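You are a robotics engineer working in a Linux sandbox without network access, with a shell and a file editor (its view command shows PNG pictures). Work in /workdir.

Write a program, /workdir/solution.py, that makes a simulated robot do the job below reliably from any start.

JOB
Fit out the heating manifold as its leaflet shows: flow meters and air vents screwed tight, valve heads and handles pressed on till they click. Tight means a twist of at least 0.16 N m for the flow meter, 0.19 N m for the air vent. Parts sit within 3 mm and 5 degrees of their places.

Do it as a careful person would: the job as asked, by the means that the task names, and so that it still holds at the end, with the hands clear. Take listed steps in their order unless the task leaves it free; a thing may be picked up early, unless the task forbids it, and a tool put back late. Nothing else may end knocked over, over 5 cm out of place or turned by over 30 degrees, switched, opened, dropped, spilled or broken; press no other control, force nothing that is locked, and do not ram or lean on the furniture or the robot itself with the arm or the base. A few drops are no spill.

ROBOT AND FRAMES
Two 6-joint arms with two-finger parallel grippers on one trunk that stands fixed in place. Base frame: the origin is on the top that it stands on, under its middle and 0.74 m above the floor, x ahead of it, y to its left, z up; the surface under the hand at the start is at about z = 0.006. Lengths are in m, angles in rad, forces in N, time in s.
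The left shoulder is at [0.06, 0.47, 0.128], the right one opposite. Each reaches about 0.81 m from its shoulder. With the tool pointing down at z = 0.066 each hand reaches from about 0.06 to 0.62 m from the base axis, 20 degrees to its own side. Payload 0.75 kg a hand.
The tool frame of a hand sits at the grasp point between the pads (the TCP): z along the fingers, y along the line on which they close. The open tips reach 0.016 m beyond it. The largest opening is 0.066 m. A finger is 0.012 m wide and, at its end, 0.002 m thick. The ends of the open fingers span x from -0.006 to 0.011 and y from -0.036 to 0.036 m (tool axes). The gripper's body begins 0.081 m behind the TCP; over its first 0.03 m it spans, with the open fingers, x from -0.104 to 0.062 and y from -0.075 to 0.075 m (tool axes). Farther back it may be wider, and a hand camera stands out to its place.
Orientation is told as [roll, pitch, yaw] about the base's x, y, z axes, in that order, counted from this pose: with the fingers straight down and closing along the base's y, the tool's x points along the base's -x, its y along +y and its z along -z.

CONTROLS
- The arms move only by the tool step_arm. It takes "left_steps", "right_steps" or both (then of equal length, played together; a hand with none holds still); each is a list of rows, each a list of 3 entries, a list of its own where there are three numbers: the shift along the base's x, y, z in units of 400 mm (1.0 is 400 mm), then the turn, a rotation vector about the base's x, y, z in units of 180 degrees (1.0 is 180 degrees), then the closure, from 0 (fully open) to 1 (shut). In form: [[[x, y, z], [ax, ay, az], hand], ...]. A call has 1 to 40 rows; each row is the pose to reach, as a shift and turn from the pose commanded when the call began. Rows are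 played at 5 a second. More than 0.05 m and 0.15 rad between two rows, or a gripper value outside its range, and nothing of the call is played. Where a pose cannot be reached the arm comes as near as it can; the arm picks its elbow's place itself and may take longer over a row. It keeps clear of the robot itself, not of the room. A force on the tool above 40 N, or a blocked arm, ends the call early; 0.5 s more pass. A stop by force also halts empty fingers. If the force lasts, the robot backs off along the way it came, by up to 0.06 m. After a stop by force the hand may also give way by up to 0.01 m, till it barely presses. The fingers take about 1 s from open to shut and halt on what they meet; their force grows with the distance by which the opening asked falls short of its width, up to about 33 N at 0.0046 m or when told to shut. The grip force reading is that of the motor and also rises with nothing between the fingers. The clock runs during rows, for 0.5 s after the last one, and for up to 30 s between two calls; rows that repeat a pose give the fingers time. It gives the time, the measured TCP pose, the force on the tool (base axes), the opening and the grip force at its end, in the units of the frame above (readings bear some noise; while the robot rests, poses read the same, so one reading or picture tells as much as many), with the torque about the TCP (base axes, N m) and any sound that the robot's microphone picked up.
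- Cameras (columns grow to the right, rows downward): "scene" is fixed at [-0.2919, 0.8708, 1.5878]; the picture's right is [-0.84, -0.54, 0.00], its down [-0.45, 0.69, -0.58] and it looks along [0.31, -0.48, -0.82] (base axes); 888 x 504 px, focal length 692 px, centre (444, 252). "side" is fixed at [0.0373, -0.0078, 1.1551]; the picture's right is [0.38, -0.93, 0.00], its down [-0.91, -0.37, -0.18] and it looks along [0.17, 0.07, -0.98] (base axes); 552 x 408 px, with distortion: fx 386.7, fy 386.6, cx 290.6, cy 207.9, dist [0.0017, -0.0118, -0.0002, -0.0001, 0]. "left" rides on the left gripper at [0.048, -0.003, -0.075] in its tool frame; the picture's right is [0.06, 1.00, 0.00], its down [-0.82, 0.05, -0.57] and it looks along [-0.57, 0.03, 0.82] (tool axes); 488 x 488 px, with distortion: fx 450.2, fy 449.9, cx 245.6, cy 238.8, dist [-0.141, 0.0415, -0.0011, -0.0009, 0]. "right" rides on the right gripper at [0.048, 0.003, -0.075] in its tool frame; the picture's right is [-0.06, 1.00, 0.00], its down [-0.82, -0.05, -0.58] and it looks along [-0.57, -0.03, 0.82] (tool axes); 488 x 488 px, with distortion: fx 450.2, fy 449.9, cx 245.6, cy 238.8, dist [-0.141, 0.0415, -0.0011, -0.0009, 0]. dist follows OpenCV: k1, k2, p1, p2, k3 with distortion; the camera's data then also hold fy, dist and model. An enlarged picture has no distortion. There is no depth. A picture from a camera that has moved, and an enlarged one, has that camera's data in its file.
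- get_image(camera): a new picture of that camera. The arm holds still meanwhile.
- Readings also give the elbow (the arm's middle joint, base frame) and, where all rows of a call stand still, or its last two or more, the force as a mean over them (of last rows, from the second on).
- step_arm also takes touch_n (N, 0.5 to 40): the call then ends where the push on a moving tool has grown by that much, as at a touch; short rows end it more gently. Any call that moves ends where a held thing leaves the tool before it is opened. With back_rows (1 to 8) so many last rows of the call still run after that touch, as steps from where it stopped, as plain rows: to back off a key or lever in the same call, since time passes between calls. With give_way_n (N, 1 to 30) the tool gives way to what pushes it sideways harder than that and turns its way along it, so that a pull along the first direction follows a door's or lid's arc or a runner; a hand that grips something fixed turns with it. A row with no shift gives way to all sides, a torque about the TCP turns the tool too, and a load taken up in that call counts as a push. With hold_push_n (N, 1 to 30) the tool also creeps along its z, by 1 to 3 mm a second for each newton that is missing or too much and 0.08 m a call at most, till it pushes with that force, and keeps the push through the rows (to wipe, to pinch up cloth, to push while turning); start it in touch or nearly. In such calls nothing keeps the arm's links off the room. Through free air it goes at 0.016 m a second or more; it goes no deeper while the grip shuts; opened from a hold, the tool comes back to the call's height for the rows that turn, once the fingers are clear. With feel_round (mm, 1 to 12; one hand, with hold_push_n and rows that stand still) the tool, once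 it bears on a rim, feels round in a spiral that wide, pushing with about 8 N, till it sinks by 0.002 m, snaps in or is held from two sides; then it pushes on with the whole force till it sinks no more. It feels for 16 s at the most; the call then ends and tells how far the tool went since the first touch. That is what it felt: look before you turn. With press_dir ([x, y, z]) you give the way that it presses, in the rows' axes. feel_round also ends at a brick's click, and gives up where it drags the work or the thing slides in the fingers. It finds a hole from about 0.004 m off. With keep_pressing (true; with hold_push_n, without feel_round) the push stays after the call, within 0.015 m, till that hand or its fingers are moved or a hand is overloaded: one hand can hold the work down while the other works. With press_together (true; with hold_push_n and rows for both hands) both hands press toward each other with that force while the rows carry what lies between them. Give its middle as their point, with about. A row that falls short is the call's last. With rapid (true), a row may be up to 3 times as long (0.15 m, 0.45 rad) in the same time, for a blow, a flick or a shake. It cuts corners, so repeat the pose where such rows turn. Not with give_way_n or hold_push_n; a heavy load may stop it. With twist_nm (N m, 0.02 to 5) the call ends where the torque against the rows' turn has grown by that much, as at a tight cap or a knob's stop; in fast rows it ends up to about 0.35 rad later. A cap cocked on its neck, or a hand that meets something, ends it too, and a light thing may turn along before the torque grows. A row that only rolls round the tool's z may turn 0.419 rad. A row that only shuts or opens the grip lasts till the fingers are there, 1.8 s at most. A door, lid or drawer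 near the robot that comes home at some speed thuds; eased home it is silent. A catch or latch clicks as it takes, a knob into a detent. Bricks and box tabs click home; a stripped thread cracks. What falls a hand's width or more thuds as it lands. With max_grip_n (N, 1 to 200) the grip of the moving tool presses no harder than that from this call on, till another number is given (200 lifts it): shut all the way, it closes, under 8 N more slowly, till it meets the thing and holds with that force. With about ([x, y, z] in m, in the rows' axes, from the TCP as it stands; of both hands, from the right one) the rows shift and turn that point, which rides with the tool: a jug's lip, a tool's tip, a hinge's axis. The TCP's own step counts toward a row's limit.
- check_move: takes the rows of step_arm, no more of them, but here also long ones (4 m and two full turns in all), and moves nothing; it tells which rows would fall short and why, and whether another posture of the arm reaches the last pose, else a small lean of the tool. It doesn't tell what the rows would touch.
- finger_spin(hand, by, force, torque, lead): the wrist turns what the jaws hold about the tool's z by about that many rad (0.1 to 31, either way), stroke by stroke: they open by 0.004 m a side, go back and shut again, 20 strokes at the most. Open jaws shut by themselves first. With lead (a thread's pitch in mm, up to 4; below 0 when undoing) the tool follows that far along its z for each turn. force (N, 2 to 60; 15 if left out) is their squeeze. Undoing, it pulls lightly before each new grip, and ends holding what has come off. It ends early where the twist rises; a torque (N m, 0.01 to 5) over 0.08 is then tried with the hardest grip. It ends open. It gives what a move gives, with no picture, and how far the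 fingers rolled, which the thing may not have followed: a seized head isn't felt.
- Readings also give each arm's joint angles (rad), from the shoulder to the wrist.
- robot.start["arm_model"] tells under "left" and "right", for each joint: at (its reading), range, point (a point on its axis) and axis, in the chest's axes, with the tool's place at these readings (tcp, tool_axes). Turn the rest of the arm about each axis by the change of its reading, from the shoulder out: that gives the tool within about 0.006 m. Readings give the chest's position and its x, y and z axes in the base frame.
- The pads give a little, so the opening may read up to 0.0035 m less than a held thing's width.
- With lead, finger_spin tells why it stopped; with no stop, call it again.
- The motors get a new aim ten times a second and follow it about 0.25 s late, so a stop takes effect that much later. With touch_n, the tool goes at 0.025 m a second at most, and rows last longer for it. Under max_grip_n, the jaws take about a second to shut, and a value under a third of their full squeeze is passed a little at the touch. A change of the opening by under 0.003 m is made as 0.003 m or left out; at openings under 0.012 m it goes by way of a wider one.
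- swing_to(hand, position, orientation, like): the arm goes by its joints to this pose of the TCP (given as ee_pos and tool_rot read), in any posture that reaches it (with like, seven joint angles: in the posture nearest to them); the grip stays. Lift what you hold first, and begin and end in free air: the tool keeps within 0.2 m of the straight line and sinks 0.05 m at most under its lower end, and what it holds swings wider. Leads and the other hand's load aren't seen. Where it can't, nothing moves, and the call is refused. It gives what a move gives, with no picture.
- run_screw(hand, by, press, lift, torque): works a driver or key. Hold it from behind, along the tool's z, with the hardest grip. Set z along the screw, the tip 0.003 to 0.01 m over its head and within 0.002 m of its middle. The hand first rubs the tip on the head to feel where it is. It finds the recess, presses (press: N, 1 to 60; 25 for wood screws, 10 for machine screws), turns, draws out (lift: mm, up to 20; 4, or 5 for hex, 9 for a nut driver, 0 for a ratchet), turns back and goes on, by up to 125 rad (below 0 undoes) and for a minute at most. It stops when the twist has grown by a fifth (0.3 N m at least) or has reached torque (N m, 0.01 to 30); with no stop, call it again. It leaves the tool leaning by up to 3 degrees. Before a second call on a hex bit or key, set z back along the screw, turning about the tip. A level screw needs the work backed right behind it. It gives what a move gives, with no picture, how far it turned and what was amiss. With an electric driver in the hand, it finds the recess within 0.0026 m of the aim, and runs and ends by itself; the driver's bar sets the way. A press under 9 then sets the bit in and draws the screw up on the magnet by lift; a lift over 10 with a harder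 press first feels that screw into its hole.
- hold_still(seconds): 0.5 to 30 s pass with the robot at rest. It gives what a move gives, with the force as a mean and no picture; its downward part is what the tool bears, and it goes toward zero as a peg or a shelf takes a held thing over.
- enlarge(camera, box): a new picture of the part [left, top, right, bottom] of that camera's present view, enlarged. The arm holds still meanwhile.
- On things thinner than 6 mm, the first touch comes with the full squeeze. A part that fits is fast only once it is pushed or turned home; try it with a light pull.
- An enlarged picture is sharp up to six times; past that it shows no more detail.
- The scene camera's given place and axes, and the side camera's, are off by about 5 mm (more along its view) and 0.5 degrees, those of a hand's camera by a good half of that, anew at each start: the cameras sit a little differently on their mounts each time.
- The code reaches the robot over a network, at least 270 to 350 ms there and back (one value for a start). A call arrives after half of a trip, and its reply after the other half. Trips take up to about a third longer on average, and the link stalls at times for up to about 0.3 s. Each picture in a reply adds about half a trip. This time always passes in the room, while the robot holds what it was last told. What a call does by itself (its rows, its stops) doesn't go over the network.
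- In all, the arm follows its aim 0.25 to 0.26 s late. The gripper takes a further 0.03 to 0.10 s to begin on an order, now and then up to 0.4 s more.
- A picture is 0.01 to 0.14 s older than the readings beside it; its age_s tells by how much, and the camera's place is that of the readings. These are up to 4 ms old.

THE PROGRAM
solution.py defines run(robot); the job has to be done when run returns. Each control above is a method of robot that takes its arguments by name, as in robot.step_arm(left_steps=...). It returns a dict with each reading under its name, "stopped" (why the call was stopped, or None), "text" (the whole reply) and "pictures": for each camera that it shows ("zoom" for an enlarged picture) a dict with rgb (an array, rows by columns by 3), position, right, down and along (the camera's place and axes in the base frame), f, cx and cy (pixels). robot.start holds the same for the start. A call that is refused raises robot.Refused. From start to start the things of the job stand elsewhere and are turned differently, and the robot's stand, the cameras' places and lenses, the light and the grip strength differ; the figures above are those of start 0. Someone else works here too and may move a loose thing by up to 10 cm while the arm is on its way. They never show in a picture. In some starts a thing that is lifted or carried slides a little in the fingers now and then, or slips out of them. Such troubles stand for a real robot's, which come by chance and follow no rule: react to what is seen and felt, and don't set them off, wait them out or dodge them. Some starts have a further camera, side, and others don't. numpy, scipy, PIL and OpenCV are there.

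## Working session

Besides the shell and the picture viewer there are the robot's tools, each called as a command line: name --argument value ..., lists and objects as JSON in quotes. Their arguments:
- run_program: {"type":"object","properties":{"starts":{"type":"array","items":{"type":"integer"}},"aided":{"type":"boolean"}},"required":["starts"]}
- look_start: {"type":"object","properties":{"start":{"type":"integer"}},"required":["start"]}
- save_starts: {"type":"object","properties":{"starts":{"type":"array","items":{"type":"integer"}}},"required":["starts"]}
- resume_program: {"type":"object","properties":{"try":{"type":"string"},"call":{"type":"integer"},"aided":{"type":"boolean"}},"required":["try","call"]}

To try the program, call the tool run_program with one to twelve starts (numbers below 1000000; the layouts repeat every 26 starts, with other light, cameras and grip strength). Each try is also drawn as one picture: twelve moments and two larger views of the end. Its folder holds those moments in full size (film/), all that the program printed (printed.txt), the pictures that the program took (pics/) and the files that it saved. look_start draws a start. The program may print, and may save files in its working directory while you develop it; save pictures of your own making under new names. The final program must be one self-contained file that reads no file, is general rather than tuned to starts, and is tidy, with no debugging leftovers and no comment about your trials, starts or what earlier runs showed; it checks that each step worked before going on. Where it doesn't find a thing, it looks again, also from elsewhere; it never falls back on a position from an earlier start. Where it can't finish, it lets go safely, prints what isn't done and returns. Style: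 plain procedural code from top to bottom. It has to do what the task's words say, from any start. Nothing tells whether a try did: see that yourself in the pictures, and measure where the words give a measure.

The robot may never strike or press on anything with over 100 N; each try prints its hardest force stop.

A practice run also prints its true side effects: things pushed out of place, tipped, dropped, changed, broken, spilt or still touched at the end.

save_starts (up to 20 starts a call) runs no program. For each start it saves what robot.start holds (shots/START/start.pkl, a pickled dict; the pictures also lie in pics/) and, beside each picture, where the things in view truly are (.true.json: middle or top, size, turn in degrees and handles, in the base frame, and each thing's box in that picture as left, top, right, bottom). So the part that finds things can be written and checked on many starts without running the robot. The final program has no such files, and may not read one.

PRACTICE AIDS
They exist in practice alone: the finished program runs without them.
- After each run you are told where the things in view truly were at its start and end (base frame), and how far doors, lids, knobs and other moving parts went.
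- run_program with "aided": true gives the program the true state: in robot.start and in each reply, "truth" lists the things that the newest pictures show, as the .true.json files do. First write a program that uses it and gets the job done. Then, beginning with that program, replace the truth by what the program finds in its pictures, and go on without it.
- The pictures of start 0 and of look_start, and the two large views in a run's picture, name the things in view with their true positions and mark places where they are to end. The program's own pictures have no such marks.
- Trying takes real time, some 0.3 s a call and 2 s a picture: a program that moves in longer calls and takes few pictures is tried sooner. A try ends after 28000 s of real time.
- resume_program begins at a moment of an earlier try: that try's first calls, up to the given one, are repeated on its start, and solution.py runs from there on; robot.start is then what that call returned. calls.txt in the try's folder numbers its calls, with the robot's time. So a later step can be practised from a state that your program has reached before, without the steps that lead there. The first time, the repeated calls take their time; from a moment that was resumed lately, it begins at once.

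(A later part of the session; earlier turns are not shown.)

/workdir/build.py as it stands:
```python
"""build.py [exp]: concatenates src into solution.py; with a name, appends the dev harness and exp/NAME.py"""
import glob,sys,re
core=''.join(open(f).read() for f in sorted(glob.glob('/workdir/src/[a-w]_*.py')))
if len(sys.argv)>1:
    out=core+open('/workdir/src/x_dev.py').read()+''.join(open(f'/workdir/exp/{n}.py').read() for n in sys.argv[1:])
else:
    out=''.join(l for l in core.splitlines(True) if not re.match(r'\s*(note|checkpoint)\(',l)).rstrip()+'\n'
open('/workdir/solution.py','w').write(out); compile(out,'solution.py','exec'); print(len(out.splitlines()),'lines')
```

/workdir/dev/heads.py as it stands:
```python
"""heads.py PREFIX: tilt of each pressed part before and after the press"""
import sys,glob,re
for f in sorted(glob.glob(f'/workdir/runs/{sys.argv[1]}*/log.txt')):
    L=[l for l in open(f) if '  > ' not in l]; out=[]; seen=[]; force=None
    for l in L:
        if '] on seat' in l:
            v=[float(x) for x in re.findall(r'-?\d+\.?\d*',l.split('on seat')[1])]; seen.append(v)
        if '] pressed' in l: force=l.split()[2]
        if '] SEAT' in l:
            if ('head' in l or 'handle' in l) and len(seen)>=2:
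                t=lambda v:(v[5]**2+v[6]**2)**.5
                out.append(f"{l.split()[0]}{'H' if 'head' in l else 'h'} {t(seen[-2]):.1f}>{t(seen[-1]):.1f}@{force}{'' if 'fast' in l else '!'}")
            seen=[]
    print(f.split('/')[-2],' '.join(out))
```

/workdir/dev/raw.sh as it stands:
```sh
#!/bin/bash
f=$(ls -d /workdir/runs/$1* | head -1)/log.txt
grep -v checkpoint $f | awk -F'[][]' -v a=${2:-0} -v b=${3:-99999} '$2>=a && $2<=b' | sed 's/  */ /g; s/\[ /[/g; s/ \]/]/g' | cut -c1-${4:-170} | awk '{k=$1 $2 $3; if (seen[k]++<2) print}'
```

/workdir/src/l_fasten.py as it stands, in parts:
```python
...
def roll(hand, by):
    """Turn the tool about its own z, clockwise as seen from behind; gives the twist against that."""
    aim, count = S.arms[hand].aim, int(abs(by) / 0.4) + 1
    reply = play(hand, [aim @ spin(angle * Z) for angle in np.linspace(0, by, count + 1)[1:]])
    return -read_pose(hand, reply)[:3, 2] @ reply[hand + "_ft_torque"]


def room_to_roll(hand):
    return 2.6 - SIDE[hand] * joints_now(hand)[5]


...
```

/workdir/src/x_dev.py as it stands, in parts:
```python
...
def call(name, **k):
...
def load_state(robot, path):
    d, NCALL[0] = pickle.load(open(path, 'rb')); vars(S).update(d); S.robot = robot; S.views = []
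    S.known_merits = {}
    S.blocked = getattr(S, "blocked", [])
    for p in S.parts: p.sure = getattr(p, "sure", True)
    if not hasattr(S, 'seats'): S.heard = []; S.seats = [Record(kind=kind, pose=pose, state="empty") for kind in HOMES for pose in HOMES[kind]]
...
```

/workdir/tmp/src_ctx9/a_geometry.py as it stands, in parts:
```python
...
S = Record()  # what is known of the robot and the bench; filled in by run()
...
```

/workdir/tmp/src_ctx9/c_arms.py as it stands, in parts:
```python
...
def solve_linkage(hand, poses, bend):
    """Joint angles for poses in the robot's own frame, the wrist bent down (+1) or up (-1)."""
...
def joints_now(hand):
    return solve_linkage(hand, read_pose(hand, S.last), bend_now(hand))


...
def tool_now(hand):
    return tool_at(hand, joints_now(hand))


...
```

```bash
cd /workdir && dev/raw.sh 048_start4010 214 252 210 | grep -v truth
```

```text
[214] > step_arm {'right_steps': 9, 'touch_n': 4} p=[49.4 -80.4 132.2] F=[-5.0, -3.6, -0.2] T=[0.25, -0.07, -0.05] w=0.0244 ff=32.9 STOPPED stopped in row 8 (right hand): the force on the tool changed by as muc
[215] > swing_to {'hand': 'right'} p=[49.5 -80.3 132.3] F=[2.2, 1.5, 0.7] T=[0.02, 0.02, 0.05] w=0.0244 ff=32.8 
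[215] touch [0.3 0.2 0.1]
[216] > hold_still {'seconds': 0.5} p=[49.6 -80.3 132.3] F=[2.0, 1.7, 0.6] T=[0.03, 0.01, 0.08] w=0.0244 ff=32.7 
[217] > get_image {'camera': 'right'} {'taken': ''} pic 42
[217] in hand 0.68 397 d [0.1 0. -0.2] [0.1 -0.2 0.2] at [45.4 -74.9 129.3] [0.5 -0.2]
[217] rests [0.4 0.1 0.3] [0.5 -0.2]
[218] > step_arm {'right_steps': 1} p=[49.6 -80.3 132.2] F=[0.7, 0.3, -0.5] T=[0.03, 0.04, 0.04] w=0.0364 ff=0.1 
[219] > step_arm {'right_steps': 8} p=[71.1 -106. 147.2] F=[-9.0, -5.3, -0.4] T=[0.11, -0.02, -0.05] w=0.0364 ff=0.1 
[220] > step_arm {'left_steps': 1} p=[-41.6 449.4 360.2] F=[-1.4, 0.6, -1.3] T=[0.01, -0.06, -0.03] w=0.042 ff=0.0 
[221] > step_arm {'right_steps': 20} p=[-41.4 -640.8 355.1] F=[2.7, -0.2, 4.0] T=[0.08, 0.06, -0.05] w=0.0364 ff=0.0 
[222] > step_arm {'left_steps': 23} p=[46.9 -69.7 179.1] F=[-2.7, 3.5, -0.9] T=[-0.04, -0.01, -0.02] w=0.042 ff=0.0 
[223] > hold_still {'seconds': 0.5} p=[46.7 -69.7 178.6] F=[-3.2, 4.1, -1.4] T=[-0.04, -0.04, 0.01] w=0.042 ff=0.1 
[224] > get_image {'camera': 'left'} {'taken': ''} pic 43
[224] on seat 0.78 297 [-0. -0.3 6.5] [0.3 -0.1 -0.]
[224] screw left 1.64 [0.95 0.84 0.56 -0.06 1.75 2.74]
[225] > step_arm {'left_steps': 1} p=[46.8 -69.4 178.4] F=[-1.5, 2.7, 0.5] T=[-0.06, -0.03, -0.05] w=0.034 ff=0.1 
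[226] > step_arm {'left_steps': 5} p=[49. -74.7 163.6] F=[0.2, 0.2, 1.7] T=[0.0, -0.04, -0.05] w=0.034 ff=0.0 
[227] > step_arm {'left_steps': 1} p=[48.2 -74. 158.4] F=[-3.2, 4.9, -0.8] T=[-0.03, -0.04, 0.08] w=0.034 ff=0.0 
[228] > step_arm {'left_steps': 1} p=[46.8 -76.7 157.9] F=[3.1, -5.0, 1.0] T=[-0.07, -0.02, -0.03] w=0.034 ff=0.2 
[229] > step_arm {'left_steps': 1} p=[46. -75.5 157.5] F=[-3.3, 5.6, -1.1] T=[0.0, -0.05, -0.07] w=0.034 ff=0.2 
[230] > step_arm {'left_steps': 1} p=[44.6 -74.6 153.8] F=[0.9, 0.7, 0.9] T=[-0.02, 0.0, -0.05] w=0.034 ff=0.0 
[231] > step_arm {'left_steps': 7} p=[44.8 -74.9 134.9] F=[6.5, -7.1, 1.5] T=[0.06, 0.01, -0.09] w=0.034 ff=0.1 
[232] > step_arm {'left_steps': 1, 'max_grip_n': 14} p=[44.9 -74.4 133.4] F=[-0.5, 1.6, -0.8] T=[0.0, -0.05, -0.07] w=0.025 ff=11.4 
[233] > step_arm {'left_steps': 1} p=[44.7 -74. 133.3] F=[3.1, -2.8, 3.2] T=[-0.03, 0.03, -0.09] w=0.025 ff=12.7 
[234] > step_arm {'left_steps': 3} p=[46. -74.3 133.8] F=[2.9, -1.7, 0.5] T=[0.1, 0.24, 0.11] w=0.0252 ff=12.5 
[234] twist 0.8 0.094 0.0 False [46. -74.3 133.8] 0.0252
[235] > step_arm {'left_steps': 7} p=[45.5 -76.3 133.4] F=[-1.5, 3.1, 0.8] T=[-0.23, 0.03, 0.09] w=0.0251 ff=12.2 
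[235] twist 3.4 0.1 0.006 False [45.5 -76.3 133.4] 0.0251
[236] > step_arm {'left_steps': 5} p=[44.9 -75.4 132.5] F=[2.7, -1.5, 0.0] T=[-0.19, 0.0, 0.05] w=0.025 ff=12.2 
[236] twist 5.2 0.06 -0.034 False [44.9 -75.4 132.5] 0.025
[237] > step_arm {'left_steps': 1} p=[43.6 -74. 131.9] F=[-1.8, 1.5, 0.1] T=[0.02, -0.07, 0.08] w=0.034 ff=0.1 
[238] > step_arm {'left_steps': 6} p=[43.9 -74.7 150.5] F=[-4.2, 5.4, -2.0] T=[-0.01, -0.07, -0.07] w=0.034 ff=0.0 
[239] > step_arm {'left_steps': 14} p=[35.2 -93.2 144.8] F=[7.1, -12.6, -12.7] T=[-0.04, 0.17, -0.63] w=0.0357 ff=5.3 
[240] > step_arm {'left_steps': 2} p=[35.7 -92.2 145.5] F=[3.5, -6.2, 1.2] T=[0.06, 0.0, -0.07] w=0.034 ff=0.0 STOPPED stopped in row 2 (left hand): the force on the tool passed its limit at 40 N (the readings 
[241] > swing_to {'hand': 'left'} p=[34.8 -90. 144.1] F=[12.5, -20.7, 0.0] T=[-0.06, 0.05, -0.17] w=0.0347 ff=2.2 
[242] > step_arm {'left_steps': 9} p=[46.6 -61.6 137.] F=[7.2, -9.6, 1.9] T=[0.0, 0.06, -0.06] w=0.034 ff=0.0 
[243] > step_arm {'left_steps': 1} p=[47.1 -68.5 140.3] F=[-1.8, 4.3, -1.9] T=[0.03, 0.0, -0.05] w=0.034 ff=0.1 
[244] > step_arm {'left_steps': 1} p=[45. -73.9 140.5] F=[0.7, -0.3, 1.3] T=[0.04, -0.05, -0.1] w=0.034 ff=0.0 
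[245] > step_arm {'left_steps': 1} p=[43.4 -73.9 135.3] F=[-6.7, 9.4, -2.4] T=[-0.01, -0.02, -0.03] w=0.034 ff=0.1 
[246] > step_arm {'left_steps': 1} p=[44.4 -74.7 133.5] F=[7.2, -9.0, 2.6] T=[-0.03, 0.03, -0.03] w=0.034 ff=0.0 
[247] > step_arm {'left_steps': 1, 'max_grip_n': 14} p=[45.4 -75.2 133.5] F=[3.7, -3.3, -0.2] T=[0.01, -0.04, -0.04] w=0.0249 ff=12.5 
[248] > step_arm {'left_steps': 1} p=[45.4 -75.1 133.5] F=[1.9, -2.5, 0.4] T=[-0.06, 0.03, -0.06] w=0.0249 ff=13.0 
[249] > step_arm {'left_steps': 7} p=[45.8 -76. 132.8] F=[-3.3, 5.5, -0.6] T=[-0.17, -0.09, 0.11] w=0.0248 ff=12.5 
[249] twist 7.8 0.122 0.028 False [45.8 -76. 132.8] 0.0248
[250] > step_arm {'left_steps': 7} p=[45.2 -75.6 132.1] F=[-2.8, 4.0, -0.5] T=[-0.15, 0.0, 0.11] w=0.0249 ff=13.2 
[250] twist 10.4 0.116 0.022 False [45.2 -75.6 132.1] 0.0249
[251] > step_arm {'left_steps': 1} p=[44.3 -74.1 132.1] F=[-2.8, 4.8, -1.6] T=[-0.06, 0.0, 0.06] w=0.0339 ff=0.0 
[252] > step_arm {'left_steps': 6} p=[46. -76.7 151.3] F=[1.6, -1.7, 0.8] T=[-0.05, -0.04, 0.02] w=0.0339 ff=0.0 
```

```bash
cd /workdir && cat src/e_motion.py && cat src/c_arms.py
```

```text
# ---------------------------------------------------------------- moving

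def call(name, **arguments):
    reply = getattr(S.robot, name)(**arguments)
    if "left_ee_pos" in reply:
        S.last = reply
    if reply.get("heard"):
        S.heard.append(str(reply["heard"]))
    return reply


def look(hand):
    """A view from the hand's camera, taken once the arm has come to rest."""
    call("hold_still", seconds=0.5)
    return hand_view(hand, call("get_image", camera=hand)["pictures"][hand], grip_width(hand))


def swing(hand, joints):
    arm = S.arms[hand]
    arm.aim = linkage(hand, joints - sag(hand, joints) + arm.trim)[0]
    call("swing_to", hand=hand, position=arm.aim[:3, 3].tolist(), like=np.insert(joints, 2, 0).tolist(),
         orientation=Rotation.from_matrix(arm.aim[:3, :3] @ DOWN).as_euler("xyz").tolist())


def relax(hand):
    """Aim the arm at where it is. After a stop or a push the robot does not tell its aim."""
    try:
        swing(hand, joints_now(hand))
    except S.robot.Refused:
        note('relax refused')
        S.arms[hand].trim = np.zeros(6)


def play(hand, aims, **options):
    """Send poses in the robot's own frame as rows; gives the reply."""
    arm = S.arms[hand]
    for first in range(0, len(aims), 40):
        batch = aims[first:first + 40]
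        rows = [[((aim[:3, 3] - arm.aim[:3, 3]) / 0.4).tolist(),
                 (turn_of(aim[:3, :3] @ arm.aim[:3, :3].T) / np.pi).tolist(), arm.closure] for aim in batch]
        reply = call("step_arm", **{hand + "_steps": rows}, **options)
        arm.aim = batch[-1]
        if "out of reach" in reply["text"]:
            arm.barred.append(tool_now(hand))
        if reply["stopped"] or "hold_push_n" in options or "out of reach" in reply["text"]:
            relax(hand)
            break
    return reply


def follow(hand, path, stride=0.04, **options):
    """Move along a path of joint readings, allowing for sag and friction."""
    arm, path = S.arms[hand], np.array(path)
    last_step = path[-1] - path[-2]
    arm.way = np.where(np.abs(last_step) > 0.002, np.sign(last_step), arm.way)
    aims = np.vstack([solve_linkage(hand, arm.aim, bend_now(hand)),
                      path[1:] - sag(hand, path[1:]) + arm.trim + 0.6 * FRICTION * arm.way])
    fine = linkage(hand, np.vstack([np.linspace(a, b, 2 + int(np.abs(b - a).max() / 0.004))[1:]
                                    for a, b in zip(aims, aims[1:])]))[0]
    fine = np.concatenate([arm.aim[None], fine])
    cost = np.cumsum(np.maximum(length(np.diff(fine[:, :3, 3], axis=0)) / stride,
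                                length(turn_of(fine[1:] @ invert(fine[:-1]))) / 0.135))
    count = int(cost[-1] + 1 + min(cost[-1], 3))
    pace = np.minimum(np.arange(count, 0, -1) / 4, 1) ** 1.5
    rows = np.append(np.searchsorted(cost, cost[-1] * np.cumsum(pace)[:-1] / pace.sum()), len(cost) - 1)
    return play(hand, list(fine[1:][rows]), **options)


def straight(start, end, step=0.008):
    """Poses along a straight line, both ends included."""
    rotation = turn_of(end[:3, :3] @ start[:3, :3].T)
    t = np.linspace(0, 1, 2 + int(max(length(end[:3, 3] - start[:3, 3]), 0.15 * length(rotation)) / step))[:, None]
    return frame(turn(t * rotation) @ start[:3, :3], start[:3, 3] + t * (end[:3, 3] - start[:3, 3]))


def glide(hand, goal, stride=0.02, **options):
    return follow(hand, joints_for(hand, straight(tool_now(hand), goal), bend_now(hand)), stride, **options)


def feel_to(hand, goal, stride, force, slack):
    """Glide toward goal till the tool is within slack of it or barred; gives how far it is short.

    The joints' friction feigns a touch as they set off, so they are set going first, and a stop is tried again.
    """
    for attempt in range(4):
        start = tool_now(hand)
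        glide(hand, straight(start, goal, 0.0025)[1])
        stopped = glide(hand, goal, stride, touch_n=force)["stopped"]
        moved, short = (length((tool_now(hand) - pose)[:3, 3]) for pose in (start, goal))
        if not stopped or short < slack or attempt and moved < 0.0015:
            break
        note('early touch', round(short * 1000, 1))
    return short


def settle(hand, goal, within, tries, tip=np.zeros(3)):
    """Correct the aim till the tool's point tip is where goal puts it, or till the hand meets something."""
    arm, wanted = S.arms[hand], joints_for(hand, goal, bend_now(hand))
    for _ in range(tries):
        pose = tool_now(hand)
        miss = length((carry(pose, tip) - carry(goal, tip)) * [1, 1, 0.5])
        if max(miss, 0.06 * length(turn_of(invert(goal) @ pose))) < within:
            return
        error = np.clip(wanted - joints_now(hand), -0.03, 0.03)
        arm.trim = np.clip(arm.trim + 0.8 * error, -0.04, 0.04)
        if follow(hand, [wanted - error, wanted])["stopped"]:
            return


def set_opening(hand, opening, **options):
    arm = S.arms[hand]
    arm.closure = float(np.clip(1 - opening / OPEN, 0, 1))
    play(hand, [arm.aim], **options)


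def pointing(pos, heading, tilt=0.0):
    """The tool at pos, its fingers tilted from straight down toward heading, its camera behind them."""
    return frame(turn(heading * Z) @ turn(-tilt * Y) @ DOWN, pos)


# ---------------------------------------------------------------- the arms

SIDE = {"left": -1.0, "right": 1.0}
UPPER_ARM, UPPER_BEND, FOREARM, HAND = np.hypot(0.3, 0.05955), np.arctan2(0.05955, 0.3), 0.3, 0.1997
JOINT_LOW = np.array([-1.0, -1.3, 0.34, -2.95, -1.75, -2.95])
JOINT_HIGH = np.array([1.31, 1.17, 2.65, 2.95, 2.12, 2.95])
JOINT_ROOM = np.array([0.06, 0.08, 0.36, 0.25, 0.12, 0.25])  # how far from these it is best to keep
FRICTION = np.array([4.7, 11.7, 7.5, 1.5, 1.5, 6.0]) * 1e-3  # by how much each joint trails its aim
STIFFNESS = np.array([230, 230, 230, 60, 60, 6])  # N m / rad
DOWN = np.diag([-1.0, 1, -1])
OPEN = 0.066
PAD_X = 0.002  # the pads' middle in the tool frame
# A finger's cross-sections in the tool frame: z, x from, x to, inner face, outer face (from its pad).
FINGER = np.array([(0.016, -0.004, 0.0095, 0, 0.002), (0.0, -0.009, 0.013, 0.0, 0.009),
                   (-0.03, -0.0205, 0.0195, 0.002, 0.022), (-0.053, -0.028, 0.028, 0.005, 0.028),
                   (-0.075, -0.028, 0.028, 0.006, 0.028)])
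# Balls (x, y, z, radius) that cover the gripper's body, cameras and wrist.
PALM = np.array([(x, y, -0.09, 0.015) for x in (-0.008, 0.019) for y in np.linspace(-0.063, 0.063, 7)]
                + [(x, y, z, 0.018) for x, z in ((-0.065, -0.128), (-0.098, -0.113)) for y in (-0.012, 0.012)]
                + [(0.052, 0, -0.083, 0.016), (-0.008, 0, -0.118, 0.036), (-0.003, 0, -0.16, 0.033),
                   (0, 0, -0.2, 0.04)])


def about(axis, angles):
    """Rotation matrices about one coordinate axis."""
    i, j = (axis + 1) % 3, (axis + 2) % 3
    rot = np.zeros(np.shape(angles) + (3, 3))
    rot[..., axis, axis], rot[..., i, i], rot[..., j, j] = 1, np.cos(angles), np.cos(angles)
    rot[..., j, i], rot[..., i, j] = np.sin(angles), -np.sin(angles)
    return rot


def shoulder(hand):
    return np.array([0.06, -0.47 * SIDE[hand], 0.128])


def linkage(hand, joints):
    """Tool pose and elbow in the robot's own frame, for one or many sets of joint angles."""
    q, side = np.moveaxis(joints, -1, 0), SIDE[hand]
    heading = about(2, side * q[0])
    elbow = shoulder(hand) + (heading @ about(1, q[1] + UPPER_BEND))[..., 2] * UPPER_ARM
    forearm = heading @ about(1, q[1] + q[2])
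    rot = forearm @ about(2, side * q[3]) @ about(1, q[4]) @ about(2, side * q[5])
    return frame(rot, elbow + forearm[..., 2] * FOREARM + rot[..., 2] * HAND), elbow


def solve_linkage(hand, poses, bend):
    """Joint angles for poses in the robot's own frame, the wrist bent down (+1) or up (-1)."""
    rot, side = poses[..., :3, :3], SIDE[hand]
    wrist = poses[..., :3, 3] - rot[..., 2] * HAND - shoulder(hand)
    heading = np.arctan2(wrist[..., 1], wrist[..., 0])
    fold = np.arccos(np.clip((length(wrist) ** 2 - UPPER_ARM ** 2 - FOREARM ** 2) / (2 * UPPER_ARM * FOREARM), -1, 1))
    lean = (np.arctan2(length(wrist[..., :2]), wrist[..., 2])
            - np.arctan2(FOREARM * np.sin(fold), UPPER_ARM + FOREARM * np.cos(fold)))
    n = np.swapaxes(about(2, heading) @ about(1, lean + fold), -1, -2) @ rot
    return np.stack([side * heading, lean - UPPER_BEND, fold + UPPER_BEND,
                     side * np.arctan2(bend * n[..., 1, 2], bend * n[..., 0, 2]),
                     bend * np.arccos(np.clip(n[..., 2, 2], -1, 1)),
                     side * np.arctan2(bend * n[..., 2, 1], -bend * n[..., 2, 0])], -1)


def tool_at(hand, joints):
    """Where the tool truly is when the joints read like this."""
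    arm = S.arms[hand]
    return arm.base @ linkage(hand, joints + arm.offsets)[0]


def joints_for(hand, poses, bend=1):
    arm = S.arms[hand]
    return solve_linkage(hand, invert(arm.base) @ poses, bend) - arm.offsets


def reachable(joints):
    """Within the joints' ranges, and neither elbow nor wrist straight."""
    return ((joints > JOINT_LOW) & (joints < JOINT_HIGH)).all(-1) & (np.abs(joints[..., 4]) > 0.28)


def read_pose(hand, reply):
    return frame(Rotation.from_euler("xyz", reply[hand + "_tool_rot"]).as_matrix() @ DOWN, reply[hand + "_ee_pos"])


def bend_now(hand):
    return 1 if S.last[hand + "_joint angles"][5] > 0 else -1


def joints_now(hand):
    return solve_linkage(hand, read_pose(hand, S.last), bend_now(hand))


def grip_width(hand):
    return S.last[hand + "_grip_width"]


def tool_now(hand):
    return tool_at(hand, joints_now(hand))


def sag(hand, joints):
    """By how much gravity leaves the joints past their aim."""
    pose = linkage(hand, joints)[0]
    reach = length((pose[..., :3, 3] - 0.11 * pose[..., :3, 2] - shoulder(hand))[..., :2])
    return 0.04 * reach[..., None] * np.eye(6)[1] + 0.010 * np.eye(6)[2]


def finger_points(opening, count=11):
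    z = np.linspace(FINGER[0, 0], FINGER[-1, 0], count)
    x0, x1, inner, outer = (np.interp(-z, -FINGER[:, 0], FINGER[:, k]) for k in range(1, 5))
    return np.array([np.column_stack([x0 + t * (x1 - x0), side * (opening / 2 + face), z])
                     for side in (-1, 1) for t in (0, 0.5, 1) for face in (inner, outer)]).reshape(2, -1, 3)
```

```bash
cd /workdir && cat src/b_models.py
```

```text
# ---------------------------------------------------------------- the manifold and its parts

FLOW, RETURN = np.array([0.045, 0, 0.108]), np.array([-0.045, 0, 0.074])  # middle of each bar's top
PORTS_Y, VENT_Y, STEM_Y = (-0.075, -0.025, 0.025, 0.075), -0.135, 0.1354
BOARD_TOP, RACK_TOP = 0.012, 0.028
METER_HOLES = [np.array([x, y, RACK_TOP]) for x in (-0.08, -0.02) for y in (-0.235, -0.295)]
VENT_HOLES = [np.array([0.042, y, RACK_TOP]) for y in (-0.235, -0.295)]


def manifold_solids():
    solids = [box((-0.075, 0.075), (-0.165, 0.175), (0, BOARD_TOP), "wood"),
              box((-0.108, 0.07), (-0.323, -0.207), (0, RACK_TOP), "wood")]
    solids += [rod(p, p, 0.0097) for p in METER_HOLES] + [rod(p, p, 0.0067) for p in VENT_HOLES]
    for top, colour in ((FLOW, "red"), (RETURN, "blue")):
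        across = (-0.0169, 0.0169)
        bar = [box(across, (-0.155, 0.1075), (-0.033, 0), "brass"),
               box((-0.0170, -0.0169), (0.044, 0.0985), (-0.025, -0.0087), colour),
               box(across, (0.094, 0.106), (BOARD_TOP - top[2], -0.033)),
               box(across, (-0.111, -0.099), (BOARD_TOP - top[2], -0.033)),
               rod(VENT_Y * Y, VENT_Y * Y, 0.008),
               box((-0.0035, 0.0035), (STEM_Y - 0.005, STEM_Y + 0.005), (0.005, 0.015)),
               rod((0, STEM_Y, 0.001), (0, STEM_Y, 0.005), 0.01),
               rod((0, 0.1075, -0.0165), (0, 0.165, -0.0165), 0.0175, None, False),
               rod((0, 0.165, -0.0165), (0, 0.181, -0.0165), 0.011, None, False),
               rod((0, 0.181, -0.0165), (0, 0.188, -0.0165), 0.0124, colour)]
        bar += [rod((0, y, -0.051), (0, y, -0.033), 0.01, colour, False) for y in PORTS_Y]
        solids += placed(bar, shift(top))
    spigot = lathe((0, 0.0055, 0.016, None, False), (0.0055, 0.0163, 0.014), (0.0163, 0.0205, 0.0018))
    for y in PORTS_Y:
        solids += [rod(FLOW + y * Y, FLOW + y * Y, 0.0095)] + placed(spigot, shift(RETURN + y * Y))
    return solids


def handle_solids(colour):
    wing = [(0.0093, -0.0088), (0.0246, -0.0056), (0.0281, -0.0015), (0.0276, 0.0113), (0.0224, 0.013),
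            (0.0093, 0.0037)]
    wings = [prism(wing, 0.003, spin(a * Z) @ spin(np.pi / 2 * X), colour) for a in (0, np.pi)]
    return [box((-0.0093, 0.0093), (-0.0078, 0.0078), (-0.013, 0.004), colour),
            rod(0.004 * Z, 0.0052 * Z, 0.0036, "grey")] + wings


MANIFOLD = manifold_solids()
SHAPES = {
    "flow meter": lathe((-0.0385, -0.0234, 0.0039, "dark"), (-0.0234, -0.015, 0.009, "brass"),
                        (-0.015, -0.0114, 0.013, "brass"), (-0.0114, 0.0053, 0.01315, "red"),
                        (0.0053, 0.0377, 0.007, "clear"), (0.0377, 0.039, 0.0055, "clear", False)),
    "air vent": lathe((-0.033, -0.024, 0.0068, "brass"), (-0.024, -0.0175, 0.0095, "brass", False),
                      (-0.0175, -0.015, 0.014, "brass", False), (-0.015, 0.0173, 0.016, "brass"),
                      (0.0173, 0.0238, 0.017, "brass"), (0.0238, 0.0251, 0.0158, "brass"),
                      (0.0251, 0.033, 0.0044, "dark")),
    "valve head": lathe((-0.0275, -0.0115, 0.0198, "grey"), (-0.0275, -0.0275, 0.0152, "grey"),
                        (-0.0115, 0.0221, 0.020, "white"), (0.0221, 0.025, 0.0165, "white", False),
                        (0.025, 0.0275, 0.008, "blue")),
    "red handle": handle_solids("red"),
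    "blue handle": handle_solids("blue"),
}
# Where the middle of each part sits when it is home, in the leaflet's order.
HOMES = {
    "flow meter": [shift(FLOW + y * Y + 0.015 * Z) for y in PORTS_Y],
    "air vent": [shift(top + VENT_Y * Y + 0.024 * Z) for top in (FLOW, RETURN)],
    "valve head": [shift(RETURN + y * Y + 0.0335 * Z) for y in PORTS_Y],
    "red handle": [shift(FLOW + STEM_Y * Y + 0.018 * Z) @ spin(np.pi / 2 * Z)],
    "blue handle": [shift(RETURN + STEM_Y * Y + 0.018 * Z) @ spin(np.pi / 2 * Z)],
}


def is_handle(kind):
    return kind.endswith("handle")
```

```bash
cd /workdir && ls runs/048_start4010/spy | head -20; cat dev/spy.py; grep -n "^\[24[01]\]\|^\[239\]" runs/048_start4010/log.txt | cut -c1-700; sed -n 238,242p runs/048_start4010/calls.txt | cut -c1-600; cat src/x_dev.py
```

```text
0090_h.jpg
0098_h.jpg
0113_h.jpg
0116_h.jpg
0128_h.jpg
0159_h.jpg
0176_h.jpg
0179_h.jpg
0191_h.jpg
0198_h.jpg
0201_h.jpg
0205_h.jpg
0217_h.jpg
0224_h.jpg
0292_h.jpg
0302_h.jpg
0306_h.jpg
0310_h.jpg
0320_h.jpg
0328_h.jpg
import sys,glob; exec(open('/workdir/dev/lib.py').read())
run=glob.glob(f'/workdir/runs/{sys.argv[1]}*')[0]; a,b=(int(sys.argv[2]),int(sys.argv[3])) if len(sys.argv)>3 else (0,1e9)
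fs=[f for f in sorted(glob.glob(run+'/spy/*g')) if a<=int(os.path.basename(f)[:4])<=b]
cols=int(sys.argv[4]) if len(sys.argv)>4 else 4
sheet([cv2.imread(f) for f in fs],cols,'/workdir/tmp/a.png',1600//cols if cols>2 else 700)
361:[239]   > step_arm {'left_steps': 14} p=[ 35.2 -93.2 144.8] F=[7.1, -12.6, -12.7] T=[-0.04, 0.17, -0.63] w=0.0357 ff=5.3   
362:[240]   > step_arm {'left_steps': 2} p=[ 35.7 -92.2 145.5] F=[3.5, -6.2, 1.2] T=[0.06, 0.0, -0.07] w=0.034 ff=0.0 STOPPED stopped in row 2 (left hand): the force on the tool passed its limit at 40 N (the readings  
363:[241]   > swing_to {'hand': 'left'} p=[ 34.8 -90.  144.1] F=[12.5, -20.7, 0.0] T=[-0.06, 0.05, -0.17] w=0.0347 ff=2.2   
238 501.9 s step_arm
239 505.6 s step_arm
240 507.1 s step_arm
241 508.2 s swing_to
242 510.8 s step_arm
import pickle, os, time
np.set_printoptions(precision=4, suppress=True, linewidth=220)
LOG = open('log.txt', 'a'); NCALL = [0]; NPIC = [0]; ACT = ['left']
def note(*a):
    print(f'[{NCALL[0]}]', *a, file=LOG, flush=True)
def say(*a):
    print(f'[{NCALL[0]}]', *a); note(*a)
_call = call
def call(name, **k):
    os.makedirs('states', exist_ok=True); save_state(f'states/{NCALL[0]:04d}')
    NCALL[0] += 1
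    r = _call(name, **k)
    if r.get('pictures'): NPIC[0] += 1
    extra = {a: b for a, b in r.items() if a not in S.robot.start and 'joints allow' not in a and a not in ('truth', 'pictures', 'stops so far') and 'mean force' not in a and 'stopped in' not in a}
    short = {a: (len(b) if 'steps' in a else b) for a, b in k.items() if a not in ('position', 'orientation', 'like')}
    h = ACT[0] = k.get('hand') or ('left' if 'left_steps' in k else 'right' if 'right_steps' in k else ACT[0])
    st = '' if 'left_ee_pos' not in r else f"p={np.round(tool_now(h)[:3,3]*1000,1)} F={r[h+'_wrist_force']} T={r[h+'_ft_torque']} w={r[h+'_grip_width']} ff={r[h+'_finger_force']}"
    note('  >', name, short, st, 'STOPPED ' + str(r['stopped'])[:90] if r.get('stopped') else '', extra or '', f'pic {NPIC[0]}' if r.get('pictures') else '')
    if r.get('truth') and r.get('pictures'):
        S.truth = r['truth']
        things = S.truth['things'] if isinstance(S.truth, dict) else S.truth
        up = [(t['name'][-4:], t['centre'], t.get('tilt', 0)) for t in things if 'centre' in t and t['name'][:5] in ('flow ', 'air v', 'valve') and t['centre'][2] > 0.08]
        if up: note('truth', *up)
    return r
def save_state(name):
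    d = {k: v for k, v in vars(S).items() if k not in ('robot', 'views', 'fixed', 'truth')}
    d['last'] = {k: x for k, x in S.last.items() if k != 'pictures'}
    pickle.dump((d, NCALL[0]), open(name + '.pkl', 'wb'))
def load_state(robot, path):
    d, NCALL[0] = pickle.load(open(path, 'rb')); vars(S).update(d); S.robot = robot; S.views = []
    S.known_merits = {}
    S.blocked = getattr(S, "blocked", [])
    for p in S.parts: p.sure = getattr(p, "sure", True)
    if not hasattr(S, 'seats'): S.heard = []; S.seats = [Record(kind=kind, pose=pose, state="empty") for kind in HOMES for pose in HOMES[kind]]
_hand_view = hand_view
def hand_view(hand, picture, opening):
    v = _hand_view(hand, picture, opening)
    os.makedirs('views', exist_ok=True)
    d = {k: x for k, x in vars(S).items() if k not in ('robot', 'last', 'arms', 'views', 'fixed', 'truth')}
    d['arms'] = {h: Record(**{k: x for k, x in vars(a).items() if k != 'sightings'}) for h, a in S.arms.items()}
    d['last'] = {k: x for k, x in S.last.items() if k != 'pictures'}
    pickle.dump((hand, {k: (cv2.imencode('.png', x)[1] if k == 'rgb' else x) for k, x in picture.items()}, opening, d), open(f'views/{NCALL[0]:04d}.pkl', 'wb'))
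    return v
def checkpoint(name=''):
    os.makedirs('states', exist_ok=True); save_state(f'states/{NCALL[0]:04d}'); note('checkpoint', name)
def keep(view, solids, tag=''):
    im = view.rgb[..., ::-1].copy()
    for u in seen_outline(view, solids, [], 0.0012)[1]: im[int(u[1] + .5), int(u[0] + .5)] = (0, 255, 0)
    e = view.free & ~(cv2.erode(view.free.astype('u1'), np.ones((3, 3))) > 0); im[e] = (255, 0, 255)
    cv2.putText(im, f'{NCALL[0]} {tag}', (4, 22), 0, 0.8, (0, 255, 255), 2); os.makedirs('spy', exist_ok=True); cv2.imwrite(f'spy/{NCALL[0]:04d}_h.jpg', im)
    return ()
_note = note
def note(*a):
    if a: _note(*a)


def off_perch(hand, seat):
    return (tool_now(hand) @ S.arms[hand].held.grip - perch_of(seat))[:3, 3]
```

```bash
cd /workdir && ls -t exp | head; cat exp/full.py; cat dev/cont.py; cat tmp/pics.py; f=$(ls -t exp/*.py | sed -n 2p); echo $f; cat $f
```

```text
old.py
cont.py
probe2.py
e5.py
full.py
e4.py
common.py
e3.py
e2.py
e1.py
"""cont.py RUN CALL: builds a solution that goes on from a 'next' checkpoint"""
import sys,glob,subprocess
run=glob.glob(f'/workdir/runs/{sys.argv[1]}*')[0]
open('/workdir/exp/cont.py','w').write(f'''def wake(robot):
    load_state(robot,'{run}/states/{int(sys.argv[2]):04d}.pkl')
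    for seat,pose in zip(S.seats,sum(HOMES.values(),[])): seat.pose=pose
def get_bearings(): return True
{'' if len(sys.argv)>3 else 'def clear_ahead(): pass'}
''')
subprocess.run(['python3','/workdir/build.py','cont']); print(run)
import sys,glob,cv2,numpy as np,os
run,a,b,cols=sys.argv[1],int(sys.argv[2]),int(sys.argv[3]),int(sys.argv[4]); h=int(sys.argv[5]) if len(sys.argv)>5 else 400
fs=sorted(glob.glob(f'/workdir/runs/{run}*/pics/*.png'),key=lambda f:int(os.path.basename(f).split('_')[0]))
fs=[f for f in fs if a<=int(os.path.basename(f).split('_')[0])<=b]
ims=[]
for f in fs:
    im=cv2.resize(cv2.imread(f),(h,h),interpolation=cv2.INTER_AREA); cv2.putText(im,os.path.basename(f)[:-4],(4,16),0,0.55,(0,255,255),2); ims.append(im)
while len(ims)%cols: ims.append(np.zeros_like(ims[0]))
cv2.imwrite('/workdir/tmp/a.png',np.vstack([np.hstack(ims[i:i+cols]) for i in range(0,len(ims),cols)]))
exp/cont.py
def wake(robot):
    load_state(robot,'/workdir/runs/040_start73/states/0591.pkl')
    for seat,pose in zip(S.seats,sum(HOMES.values(),[])): seat.pose=pose
def get_bearings(): return True
def clear_ahead(): pass
```

```bash
cd /workdir && cat > exp/snag.py <<'EOF'
def run(robot):
    load_state(robot, '/workdir/runs/048_start4010/states/0238.pkl')
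    S.last = robot.start
    hand = 'left'
    print(np.round(joints_now(hand), 2), room_to_roll(hand))
    for i in range(6):
        call('get_image', camera='left')
        call('enlarge', camera='scene', box=[330, 170, 560, 330])
        roll(hand, -0.8)
        print(np.round(tool_now(hand)[:3, 3] * 1000, 1), np.round(joints_now(hand), 2), S.last['left_grip_width'], S.last['left_wrist_force'], S.last['left_ft_torque'], S.last['text'][-200:])
EOF
python3 build.py snag; python3 tmp/pics.py 048_start4010 43 43 1 488
```

```text
2201 lines
```

resume_program --try "048_start4010" --call 238 --aided true

```text
start 4010: the program ran to its end; ended at 516 s after 18 calls; force stops 0; side effects: none; picture: runs/049_start4010/film.png
truly, at the start (base frame, m): flow meter middle [0.149, -0.072, 0.013], turned -104.0 degrees; flow meter middle [0.39, -0.258, 0.013], turned -39.0 degrees; flow meter middle [0.168, -0.184, 0.013], turned 7.0 degrees; flow meter middle [0.486, -0.194, 0.013], turned 91.0 degrees; air vent middle [0.483, -0.014, 0.016], turned -130.0 degrees; air vent middle [0.437, 0.012, 0.016], turned -9.0 degrees; valve head middle [0.236, 0.168, 0.02], turned 135.0 degrees; valve head middle [0.337, 0.522, 0.02], turned -97.0 degrees; valve head middle [0.142, 0.143, 0.02], turned 146.0 degrees; valve head middle [0.104, 0.288, 0.02], turned 2.0 degrees; valve handle middle [0.474, 0.164, 0.008], turned 16.0 degrees; valve handle middle [0.118, 0.027, 0.008], turned 112.0 degrees; manifold leaflet middle [0.614, 0.105, 0.133], turned -90.0 degrees; consumer unit cover middle [0.355, -0.43, 0.013], turned -90.0 degrees
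truly, at the end (base frame, m): flow meter middle [0.149, -0.072, 0.013], turned -104.0 degrees; flow meter middle [0.39, -0.258, 0.013], turned -39.0 degrees; flow meter middle [0.168, -0.184, 0.013], turned 7.0 degrees; flow meter middle [0.39, 0.02, 0.127], turned 4.0 degrees; air vent middle [0.487, -0.014, 0.017], turned -143.0 degrees; air vent middle [0.187, -0.121, 0.016], turned -93.0 degrees; valve head middle [0.236, 0.168, 0.02], turned 135.0 degrees; valve head middle [0.337, 0.522, 0.02], turned -97.0 degrees; valve head middle [0.142, 0.143, 0.02], turned 146.0 degrees; valve head middle [0.104, 0.288, 0.02], turned 2.0 degrees; valve handle middle [0.326, 0.335, 0.008], turned 150.0 degrees; valve handle middle [0.118, 0.027, 0.008], turned 112.0 degrees; manifold leaflet middle [0.614, 0.105, 0.133], turned -90.0 degrees; cable grommet middle [0.21, -0.54, 0.023], turned -90.0 degrees; cable grommet middle [0.21, -0.6, 0.023], turned -90.0 degrees; consumer unit cover middle [0.355, -0.43, 0.013], turned -90.0 degrees
[ 0.95  0.88  0.43 -0.07  1.84 -2.62] -0.0158581665906512
[ 43.5 -74.6 152.3] [ 0.95  0.89  0.42 -0.07  1.85 -1.82] 0.034 [-0.6, 2.7, -0.4] [0.0, 0.06, -0.07] bow: [-0.0129, -0.4481, 0.4242]
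left joints allow a turn about the tool's z of: [1.222, -4.887]
chest position: [-0.0001, 0.0001, 0.128]
chest axes: [[1.0, 0.0, 0.0], [0.0, 1.0, 0.0], [0.0, 0.0, 1.0]]
[ 44.4 -75.5 156.3] [ 0.95  0.9   0.38 -0.07  1.87 -1.02] 0.034 [1.4, -1.2, 2.3] [0.05, 0.02, -0.04] lbow: [-0.0131, -0.4471, 0.4241]
left joints allow a turn about the tool's z of: [1.92, -4.014]
chest position: [-0.0001, 0.0001, 0.128]
chest axes: [[1.0, 0.0, 0.0], [0.0, 1.0, 0.0], [0.0, 0.0, 1.0]]
[ 44.6 -76.3 154.7] [ 0.95  0.93  0.32 -0.08  1.9  -0.22] 0.034 [1.6, -1.5, 1.6] [-0.03, -0.01, -0.07] bow: [-0.0131, -0.4471, 0.4241]
left joints allow a turn about the tool's z of: [2.793, -3.142]
chest position: [-0.0001, 0.0001, 0.128]
chest axes: [[1.0, 0.0, 0.0], [0.0, 1.0, 0.0], [0.0, 0.0, 1.0]]
[ 42.4 -75.5 150.3] [ 0.95  0.91  0.38 -0.07  1.88  0.58] 0.034 [-1.4, 2.6, -0.6] [0.02, -0.01, -0.05] bow: [-0.0131, -0.4471, 0.4241]
left joints allow a turn about the tool's z of: [3.491, -2.443]
chest position: [-0.0001, 0.0001, 0.128]
chest axes: [[1.0, 0.0, 0.0], [0.0, 1.0, 0.0], [0.0, 0.0, 1.0]]
[ 42.2 -76.1 148.8] [ 0.95  0.91  0.39 -0.07  1.87  1.38] 0.0344 [0.6, 1.4, -1.1] [-0.05, -0.09, -0.07] bow: [-0.0131, -0.4471, 0.4241]
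left joints allow a turn about the tool's z of: [4.363, -1.571]
chest position: [-0.0001, 0.0001, 0.128]
chest axes: [[1.0, 0.0, 0.0], [0.0, 1.0, 0.0], [0.0, 0.0, 1.0]]
[ 42.6 -76.8 149.8] [ 0.95  0.9   0.41 -0.06  1.85  2.18] 0.034 [1.1, -2.8, 0.7] [0.02, 0.02, -0.07] bow: [-0.0131, -0.4471, 0.4241]
left joints allow a turn about the tool's z of: [5.236, -0.873]
chest position: [-0.0001, 0.0001, 0.128]
chest axes: [[1.0, 0.0, 0.0], [0.0, 1.0, 0.0], [0.0, 0.0, 1.0]]
```

```bash
cd /workdir && cat > exp/snag.py <<'EOF'
def show(hand, tag=''):
    print(tag, np.round(tool_now(hand)[:3, 3] * 1000, 1), np.round(joints_now(hand), 2), 'aim', np.round(solve_linkage(hand, S.arms[hand].aim, 1), 2), S.last['left_grip_width'], S.last['left_wrist_force'], S.last['left_ft_torque'], S.last['stopped'], S.last['t'])
def run(robot):
    load_state(robot, '/workdir/runs/048_start4010/states/0238.pkl')
    S.last = robot.start
    hand = 'left'
    show(hand)
    for by in (-1.3, -1.3, -1.3, -1.3, 2.6, 2.6, -2.6, -2.6, 5.2, -5.2):
        roll(hand, by); show(hand, by)
    print(S.last['text'])
    call('get_image', camera='left')
EOF
python3 build.py snag
```

```text
2202 lines
```

resume_program --try "048_start4010" --call 238

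```text
start 4010: the program ran to its end; ended at 526 s after 11 calls; force stops 0; side effects: none; picture: runs/050_start4010/film.png
truly, at the start (base frame, m): flow meter middle [0.149, -0.072, 0.013], turned -104.0 degrees; flow meter middle [0.39, -0.258, 0.013], turned -39.0 degrees; flow meter middle [0.168, -0.184, 0.013], turned 7.0 degrees; flow meter middle [0.486, -0.194, 0.013], turned 91.0 degrees; air vent middle [0.483, -0.014, 0.016], turned -130.0 degrees; air vent middle [0.437, 0.012, 0.016], turned -9.0 degrees; valve head middle [0.236, 0.168, 0.02], turned 135.0 degrees; valve head middle [0.337, 0.522, 0.02], turned -97.0 degrees; valve head middle [0.142, 0.143, 0.02], turned 146.0 degrees; valve head middle [0.104, 0.288, 0.02], turned 2.0 degrees; valve handle middle [0.474, 0.164, 0.008], turned 16.0 degrees; valve handle middle [0.118, 0.027, 0.008], turned 112.0 degrees; manifold leaflet middle [0.614, 0.105, 0.133], turned -90.0 degrees; consumer unit cover middle [0.355, -0.43, 0.013], turned -90.0 degrees
truly, at the end (base frame, m): flow meter middle [0.149, -0.072, 0.013], turned -104.0 degrees; flow meter middle [0.39, -0.258, 0.013], turned -39.0 degrees; flow meter middle [0.168, -0.184, 0.013], turned 7.0 degrees; flow meter middle [0.39, 0.02, 0.127], turned 30.0 degrees; air vent middle [0.487, -0.014, 0.017], turned -143.0 degrees; air vent middle [0.187, -0.121, 0.016], turned -93.0 degrees; valve head middle [0.236, 0.168, 0.02], turned 135.0 degrees; valve head middle [0.337, 0.522, 0.02], turned -97.0 degrees; valve head middle [0.142, 0.143, 0.02], turned 146.0 degrees; valve head middle [0.104, 0.288, 0.02], turned 2.0 degrees; valve handle middle [0.326, 0.335, 0.008], turned 150.0 degrees; valve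 handle middle [0.118, 0.027, 0.008], turned 112.0 degrees; manifold leaflet middle [0.614, 0.105, 0.133], turned -90.0 degrees; cable grommet middle [0.21, -0.54, 0.023], turned -90.0 degrees; cable grommet middle [0.21, -0.6, 0.023], turned -90.0 degrees; cable grommet middle [0.21, -0.48, 0.023], turned -90.0 degrees
  1.84 -2.62] aim [ 0.96  0.87  0.41 -0.07  1.85 -2.6 ] 0.034 [-3.8, 6.6, -1.8] [-0.05, -0.03, -0.08] None 501.9
-1.3 [ 43.7 -74.7 154.4] [ 0.95  0.89  0.4  -0.07  1.86 -1.32] aim [ 0.96  0.87  0.41 -0.07  1.85 -1.3 ] 0.034 [-0.4, 1.5, 0.8] [0.04, 0.02, -0.05] None 503.8
-1.3 [ 44.8 -76.8 147.2] [ 0.95  0.93  0.34 -0.07  1.89 -0.02] aim [ 0.96  0.87  0.41 -0.07  1.85  0.  ] 0.034 [4.1, -6.3, -0.9] [0.02, 0.02, -0.07] None 505.5
-1.3 [ 41.1 -76.1 146.7] [ 0.95  0.91  0.39 -0.07  1.87  1.28] aim [ 0.96  0.87  0.41 -0.07  1.85  1.3 ] 0.034 [0.0, 1.4, -0.5] [0.06, 0.01, -0.11] None 507.2
-1.3 [ 35.4 -92.4 146.2] [ 0.97  0.9   0.4  -0.05  1.81  2.56] aim [ 0.96  0.87  0.41 -0.07  1.85  2.6 ] 0.0354 [5.8, -13.3, -10.5] [-0.12, 0.24, -0.52] None 508.8
2.6 [ 40.9 -76.7 148.6] [ 0.96  0.94  0.33 -0.07  1.91  0.  ] aim [ 0.96  0.87  0.41 -0.07  1.85  0.  ] 0.034 [-3.1, 5.0, -1.1] [-0.02, 0.0, 0.03] None 511.0
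2.6 [ 43.7 -75.3 150.4] [ 0.95  0.89  0.41 -0.07  1.85 -2.59] aim [ 0.96  0.87  0.41 -0.07  1.85 -2.6 ] 0.034 [0.1, 0.1, -0.4] [0.08, 0.01, 0.07] None 513.2
-2.6 [ 44.6 -75.6 151.7] [ 0.95  0.94  0.31 -0.07  1.91 -0.02] aim [ 0.96  0.87  0.41 -0.07  1.85  0.  ] 0.034 [-2.4, 4.1, -1.4] [-0.01, -0.02, -0.09] None 515.8
-2.6 [ 35.2 -93.1 145.5] [ 0.97  0.91  0.4  -0.05  1.82  2.56] aim [ 0.96  0.87  0.41 -0.07  1.85  2.6 ] 0.0355 [5.0, -11.7, -11.5] [-0.04, 0.16, -0.56] None 518.0
5.2 [ 44.5 -75.1 143.4] [ 0.95  0.9   0.42 -0.07  1.85 -2.6 ] aim [ 0.96  0.87  0.41 -0.07  1.85 -2.6 ] 0.034 [0.0, -0.1, -1.9] [0.07, -0.02, 0.05] None 521.7
-5.2 [ 42.3 -75.3 142.7] [ 0.95  0.9   0.43 -0.06  1.84  2.58] aim [ 0.96  0.87  0.41 -0.07  1.85  2.6 ] 0.034 [-0.5, 0.9, -1.6] [-0.02, 0.02, -0.09] None 525.4
t: 525.4
left_ee_pos: [0.3936, 0.0247, 0.1418]
left_tool_rot: [-0.036, -0.059, 1.651]
left_wrist_force: [-0.5, 0.9, -1.6]
left_ft_torque: [-0.02, 0.02, -0.09]
left_grip_width: 0.034
left_finger_force: 0.0
left_joint angles: [0.949, 0.895, 0.0, 0.435, -0.065, 1.843, 2.583]
left_elbow: [0.2181, 0.249, 0.2689]
right_ee_pos: [0.3037, -0.5459, 0.3563]
right_tool_rot: [-0.087, -0.283, 0.005]
right_wrist_force: [-0.1, 0.4, 0.0]
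right_ft_torque: [0.04, 0.05, 0.01]
right_grip_width: 0.0364
right_finger_force: 0.1
right_joint angles: [-0.302, -0.449, 0.0, 1.595, 0.0, 1.7, -0.295]
right_elbow: [-0.013, -0.4469, 0.424]
left joints allow a turn about the tool's z of: [5.585, -0.349]
chest position: [-0.0001, 0.0001, 0.128]
chest axes: [[1.0, 0.0, 0.0], [0.0, 1.0, 0.0], [0.0, 0.0, 1.0]]
```

```bash
cd /workdir && cat tmp/p12.py; python3 tmp/p12.py 048 | head -70; python3 dev/heads.py 048 | head -70
```

```text
import glob,re,sys,ast
for f in sorted(glob.glob(f'/workdir/runs/{sys.argv[1]}*/log.txt')):
    L=open(f).read().splitlines(); last={}; hist={}
    for l in L:
        if '] truth' in l:
            for n,c,t in re.findall(r"\('(\w+)', \[(.*?)\], (\d+)\)",l):
                c=[float(x) for x in c.split(',')]
                if n in('head','ndle') and min(abs(c[0]-0.3),abs(c[0]-0.39))<0.004 and c[2]<0.13:
                    k=(n,round(c[0]*1000/10),round(c[1]*1000/10)); 
                    h=hist.setdefault(k,[]); v=(int(t),round(c[2]*1000))
                    if not h or h[-1]!=v: h.append(v)
    print(f.split('/')[-2][4:],' | '.join(k[0]+' '+'>'.join(f'{t}@{z}' for t,z in h[-2:]) for k,h in hist.items()))
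start3001 head 1@112>1@107 | head 1@111>0@107 | head 3@111>0@107 | head 2@113>1@107 | ndle 0@127>0@126 | ndle 0@93>0@92
start3004 
start4001 head 3@111>0@107 | head 2@112>0@107 | head 0@112>0@107 | head 2@113>1@107 | ndle 0@127>0@126 | ndle 0@93>0@92
start4002 head 2@111>0@107 | head 4@113>0@107 | head 2@113>1@107 | head 2@111>2@107 | ndle 0@127>0@126 | ndle 0@93>0@92
start4003 head 2@111>0@107 | head 2@111>0@107 | head 2@112>0@107 | head 3@111>0@107 | ndle 0@127>0@126 | ndle 0@93>0@92
start4004 head 2@113>1@107 | head 5@118 | head 2@112>0@107 | head 3@111>0@107 | head 1@112>0@107 | ndle 0@127>0@126 | ndle 0@93>0@92
start4005 head 0@111>1@107 | head 3@112>0@107 | head 2@112>1@107 | head 2@110>0@107 | ndle 0@127>0@126 | ndle 0@93>0@92
start4007 head 3@111>1@107 | head 2@111>0@107 | head 2@111>0@107 | head 1@112>2@107 | ndle 0@127>0@126 | ndle 0@93>0@92
start4008 head 1@113>0@107 | head 1@111>0@107 | head 3@111>0@107 | head 2@112>0@107 | ndle 0@127>0@126 | ndle 0@93>0@92
start4010 head 3@111>0@107 | head 2@111>1@107 | head 3@112>1@107 | head 2@112>0@107 | ndle 0@127>0@126 | ndle 0@93>0@92
start57 head 3@111>0@107 | head 3@111>4@108 | head 3@110>0@107 | head 8@118 | head 4@112>0@107 | ndle 0@127>0@126 | ndle 0@93>0@92
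start59 head 1@112>0@107 | head 1@113>0@107 | head 1@112>0@107 | head 2@112>1@107 | ndle 0@127>0@126 | ndle 0@93>0@92
048_start3001 [836]H 0.7>1.1@23 [896]H 0.8>0.5@23 [958]H 2.8>1.0@23 [1021]H 2.3>1.2@23 [1122]h 1.3>1.6@23 [1236]h 0.9>1.1@23
048_start3004 
048_start4001 [857]H 3.4>0.8@23 [938]H 2.1>0.8@23 [1009]H 0.7>0.9@26 [1110]H 1.7>1.4@20 [1217]h 1.4>1.5@23 [1332]h 2.4>2.0@26
048_start4002 [796]H 1.9>1.1@23 [864]H 4.5>0.7@26 [964]H 1.9>0.6@23 [1061]H 1.4>2.4@23 [1148]h 0.8>1.3@17 [1258]h 1.6>0.8@23
048_start4003 [845]H 1.8>0.5@26 [909]H 2.2>0.3@20 [968]H 1.8>0.4@23 [1060]H 3.0>0.8@23 [1187]h 2.2>1.9@26 [1281]h 0.6>0.0@29
048_start4004 [904]H 2.8>0.1@23 [974]H 2.2>1.4@23 [1059]H 1.2>0.5@20 [1119]H 1.8>0.7@20 [1212]h 1.5>1.1@23 [1321]h 0.3>0.6@26
048_start4005 [901]H 0.3>1.1@23 [960]H 3.0>0.3@23 [1073]H 1.6>0.9@26 [1159]H 1.7>0.3@17 [1294]h 1.1>1.4@26 [1386]h 0.6>1.0@23
048_start4007 [813]H 2.9>0.4@20 [876]H 1.3>0.6@23 [963]H 1.4>0.8@20 [1057]H 0.9>1.4@23 [1145]h 0.8>2.0@23 [1258]h 1.2>1.1@26
048_start4008 [890]H 1.2>0.9@26 [951]H 0.7>1.1@17 [1012]H 3.1>0.6@26 [1072]H 2.3>0.8@23 [1157]h 2.8>2.4@26 [1272]h 1.1>1.0@20
048_start4010 [863]H 3.4>1.0@23 [950]H 2.5>0.9@20 [1039]H 3.4>1.9@23 [1132]H 2.4>0.9@26 [1243]h 1.3>1.9@23 [1331]h 1.0>0.5@23
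048_start57 [893]H 3.4>0.1@26 [957]H 2.9>4.8@17 [1067]H 2.3>0.8@20 [1158]H 3.6>1.0@23 [1302]h 0.8>1.3@23 [1443]h 0.3>0.4@26
048_start59 [814]H 0.2>0.4@23 [902]H 1.5>0.3@23 [995]H 0.9>0.9@23 [1080]H 2.0>1.7@23 [1174]h 1.4>1.7@26 [1315]h 2.1>3.1@23
```

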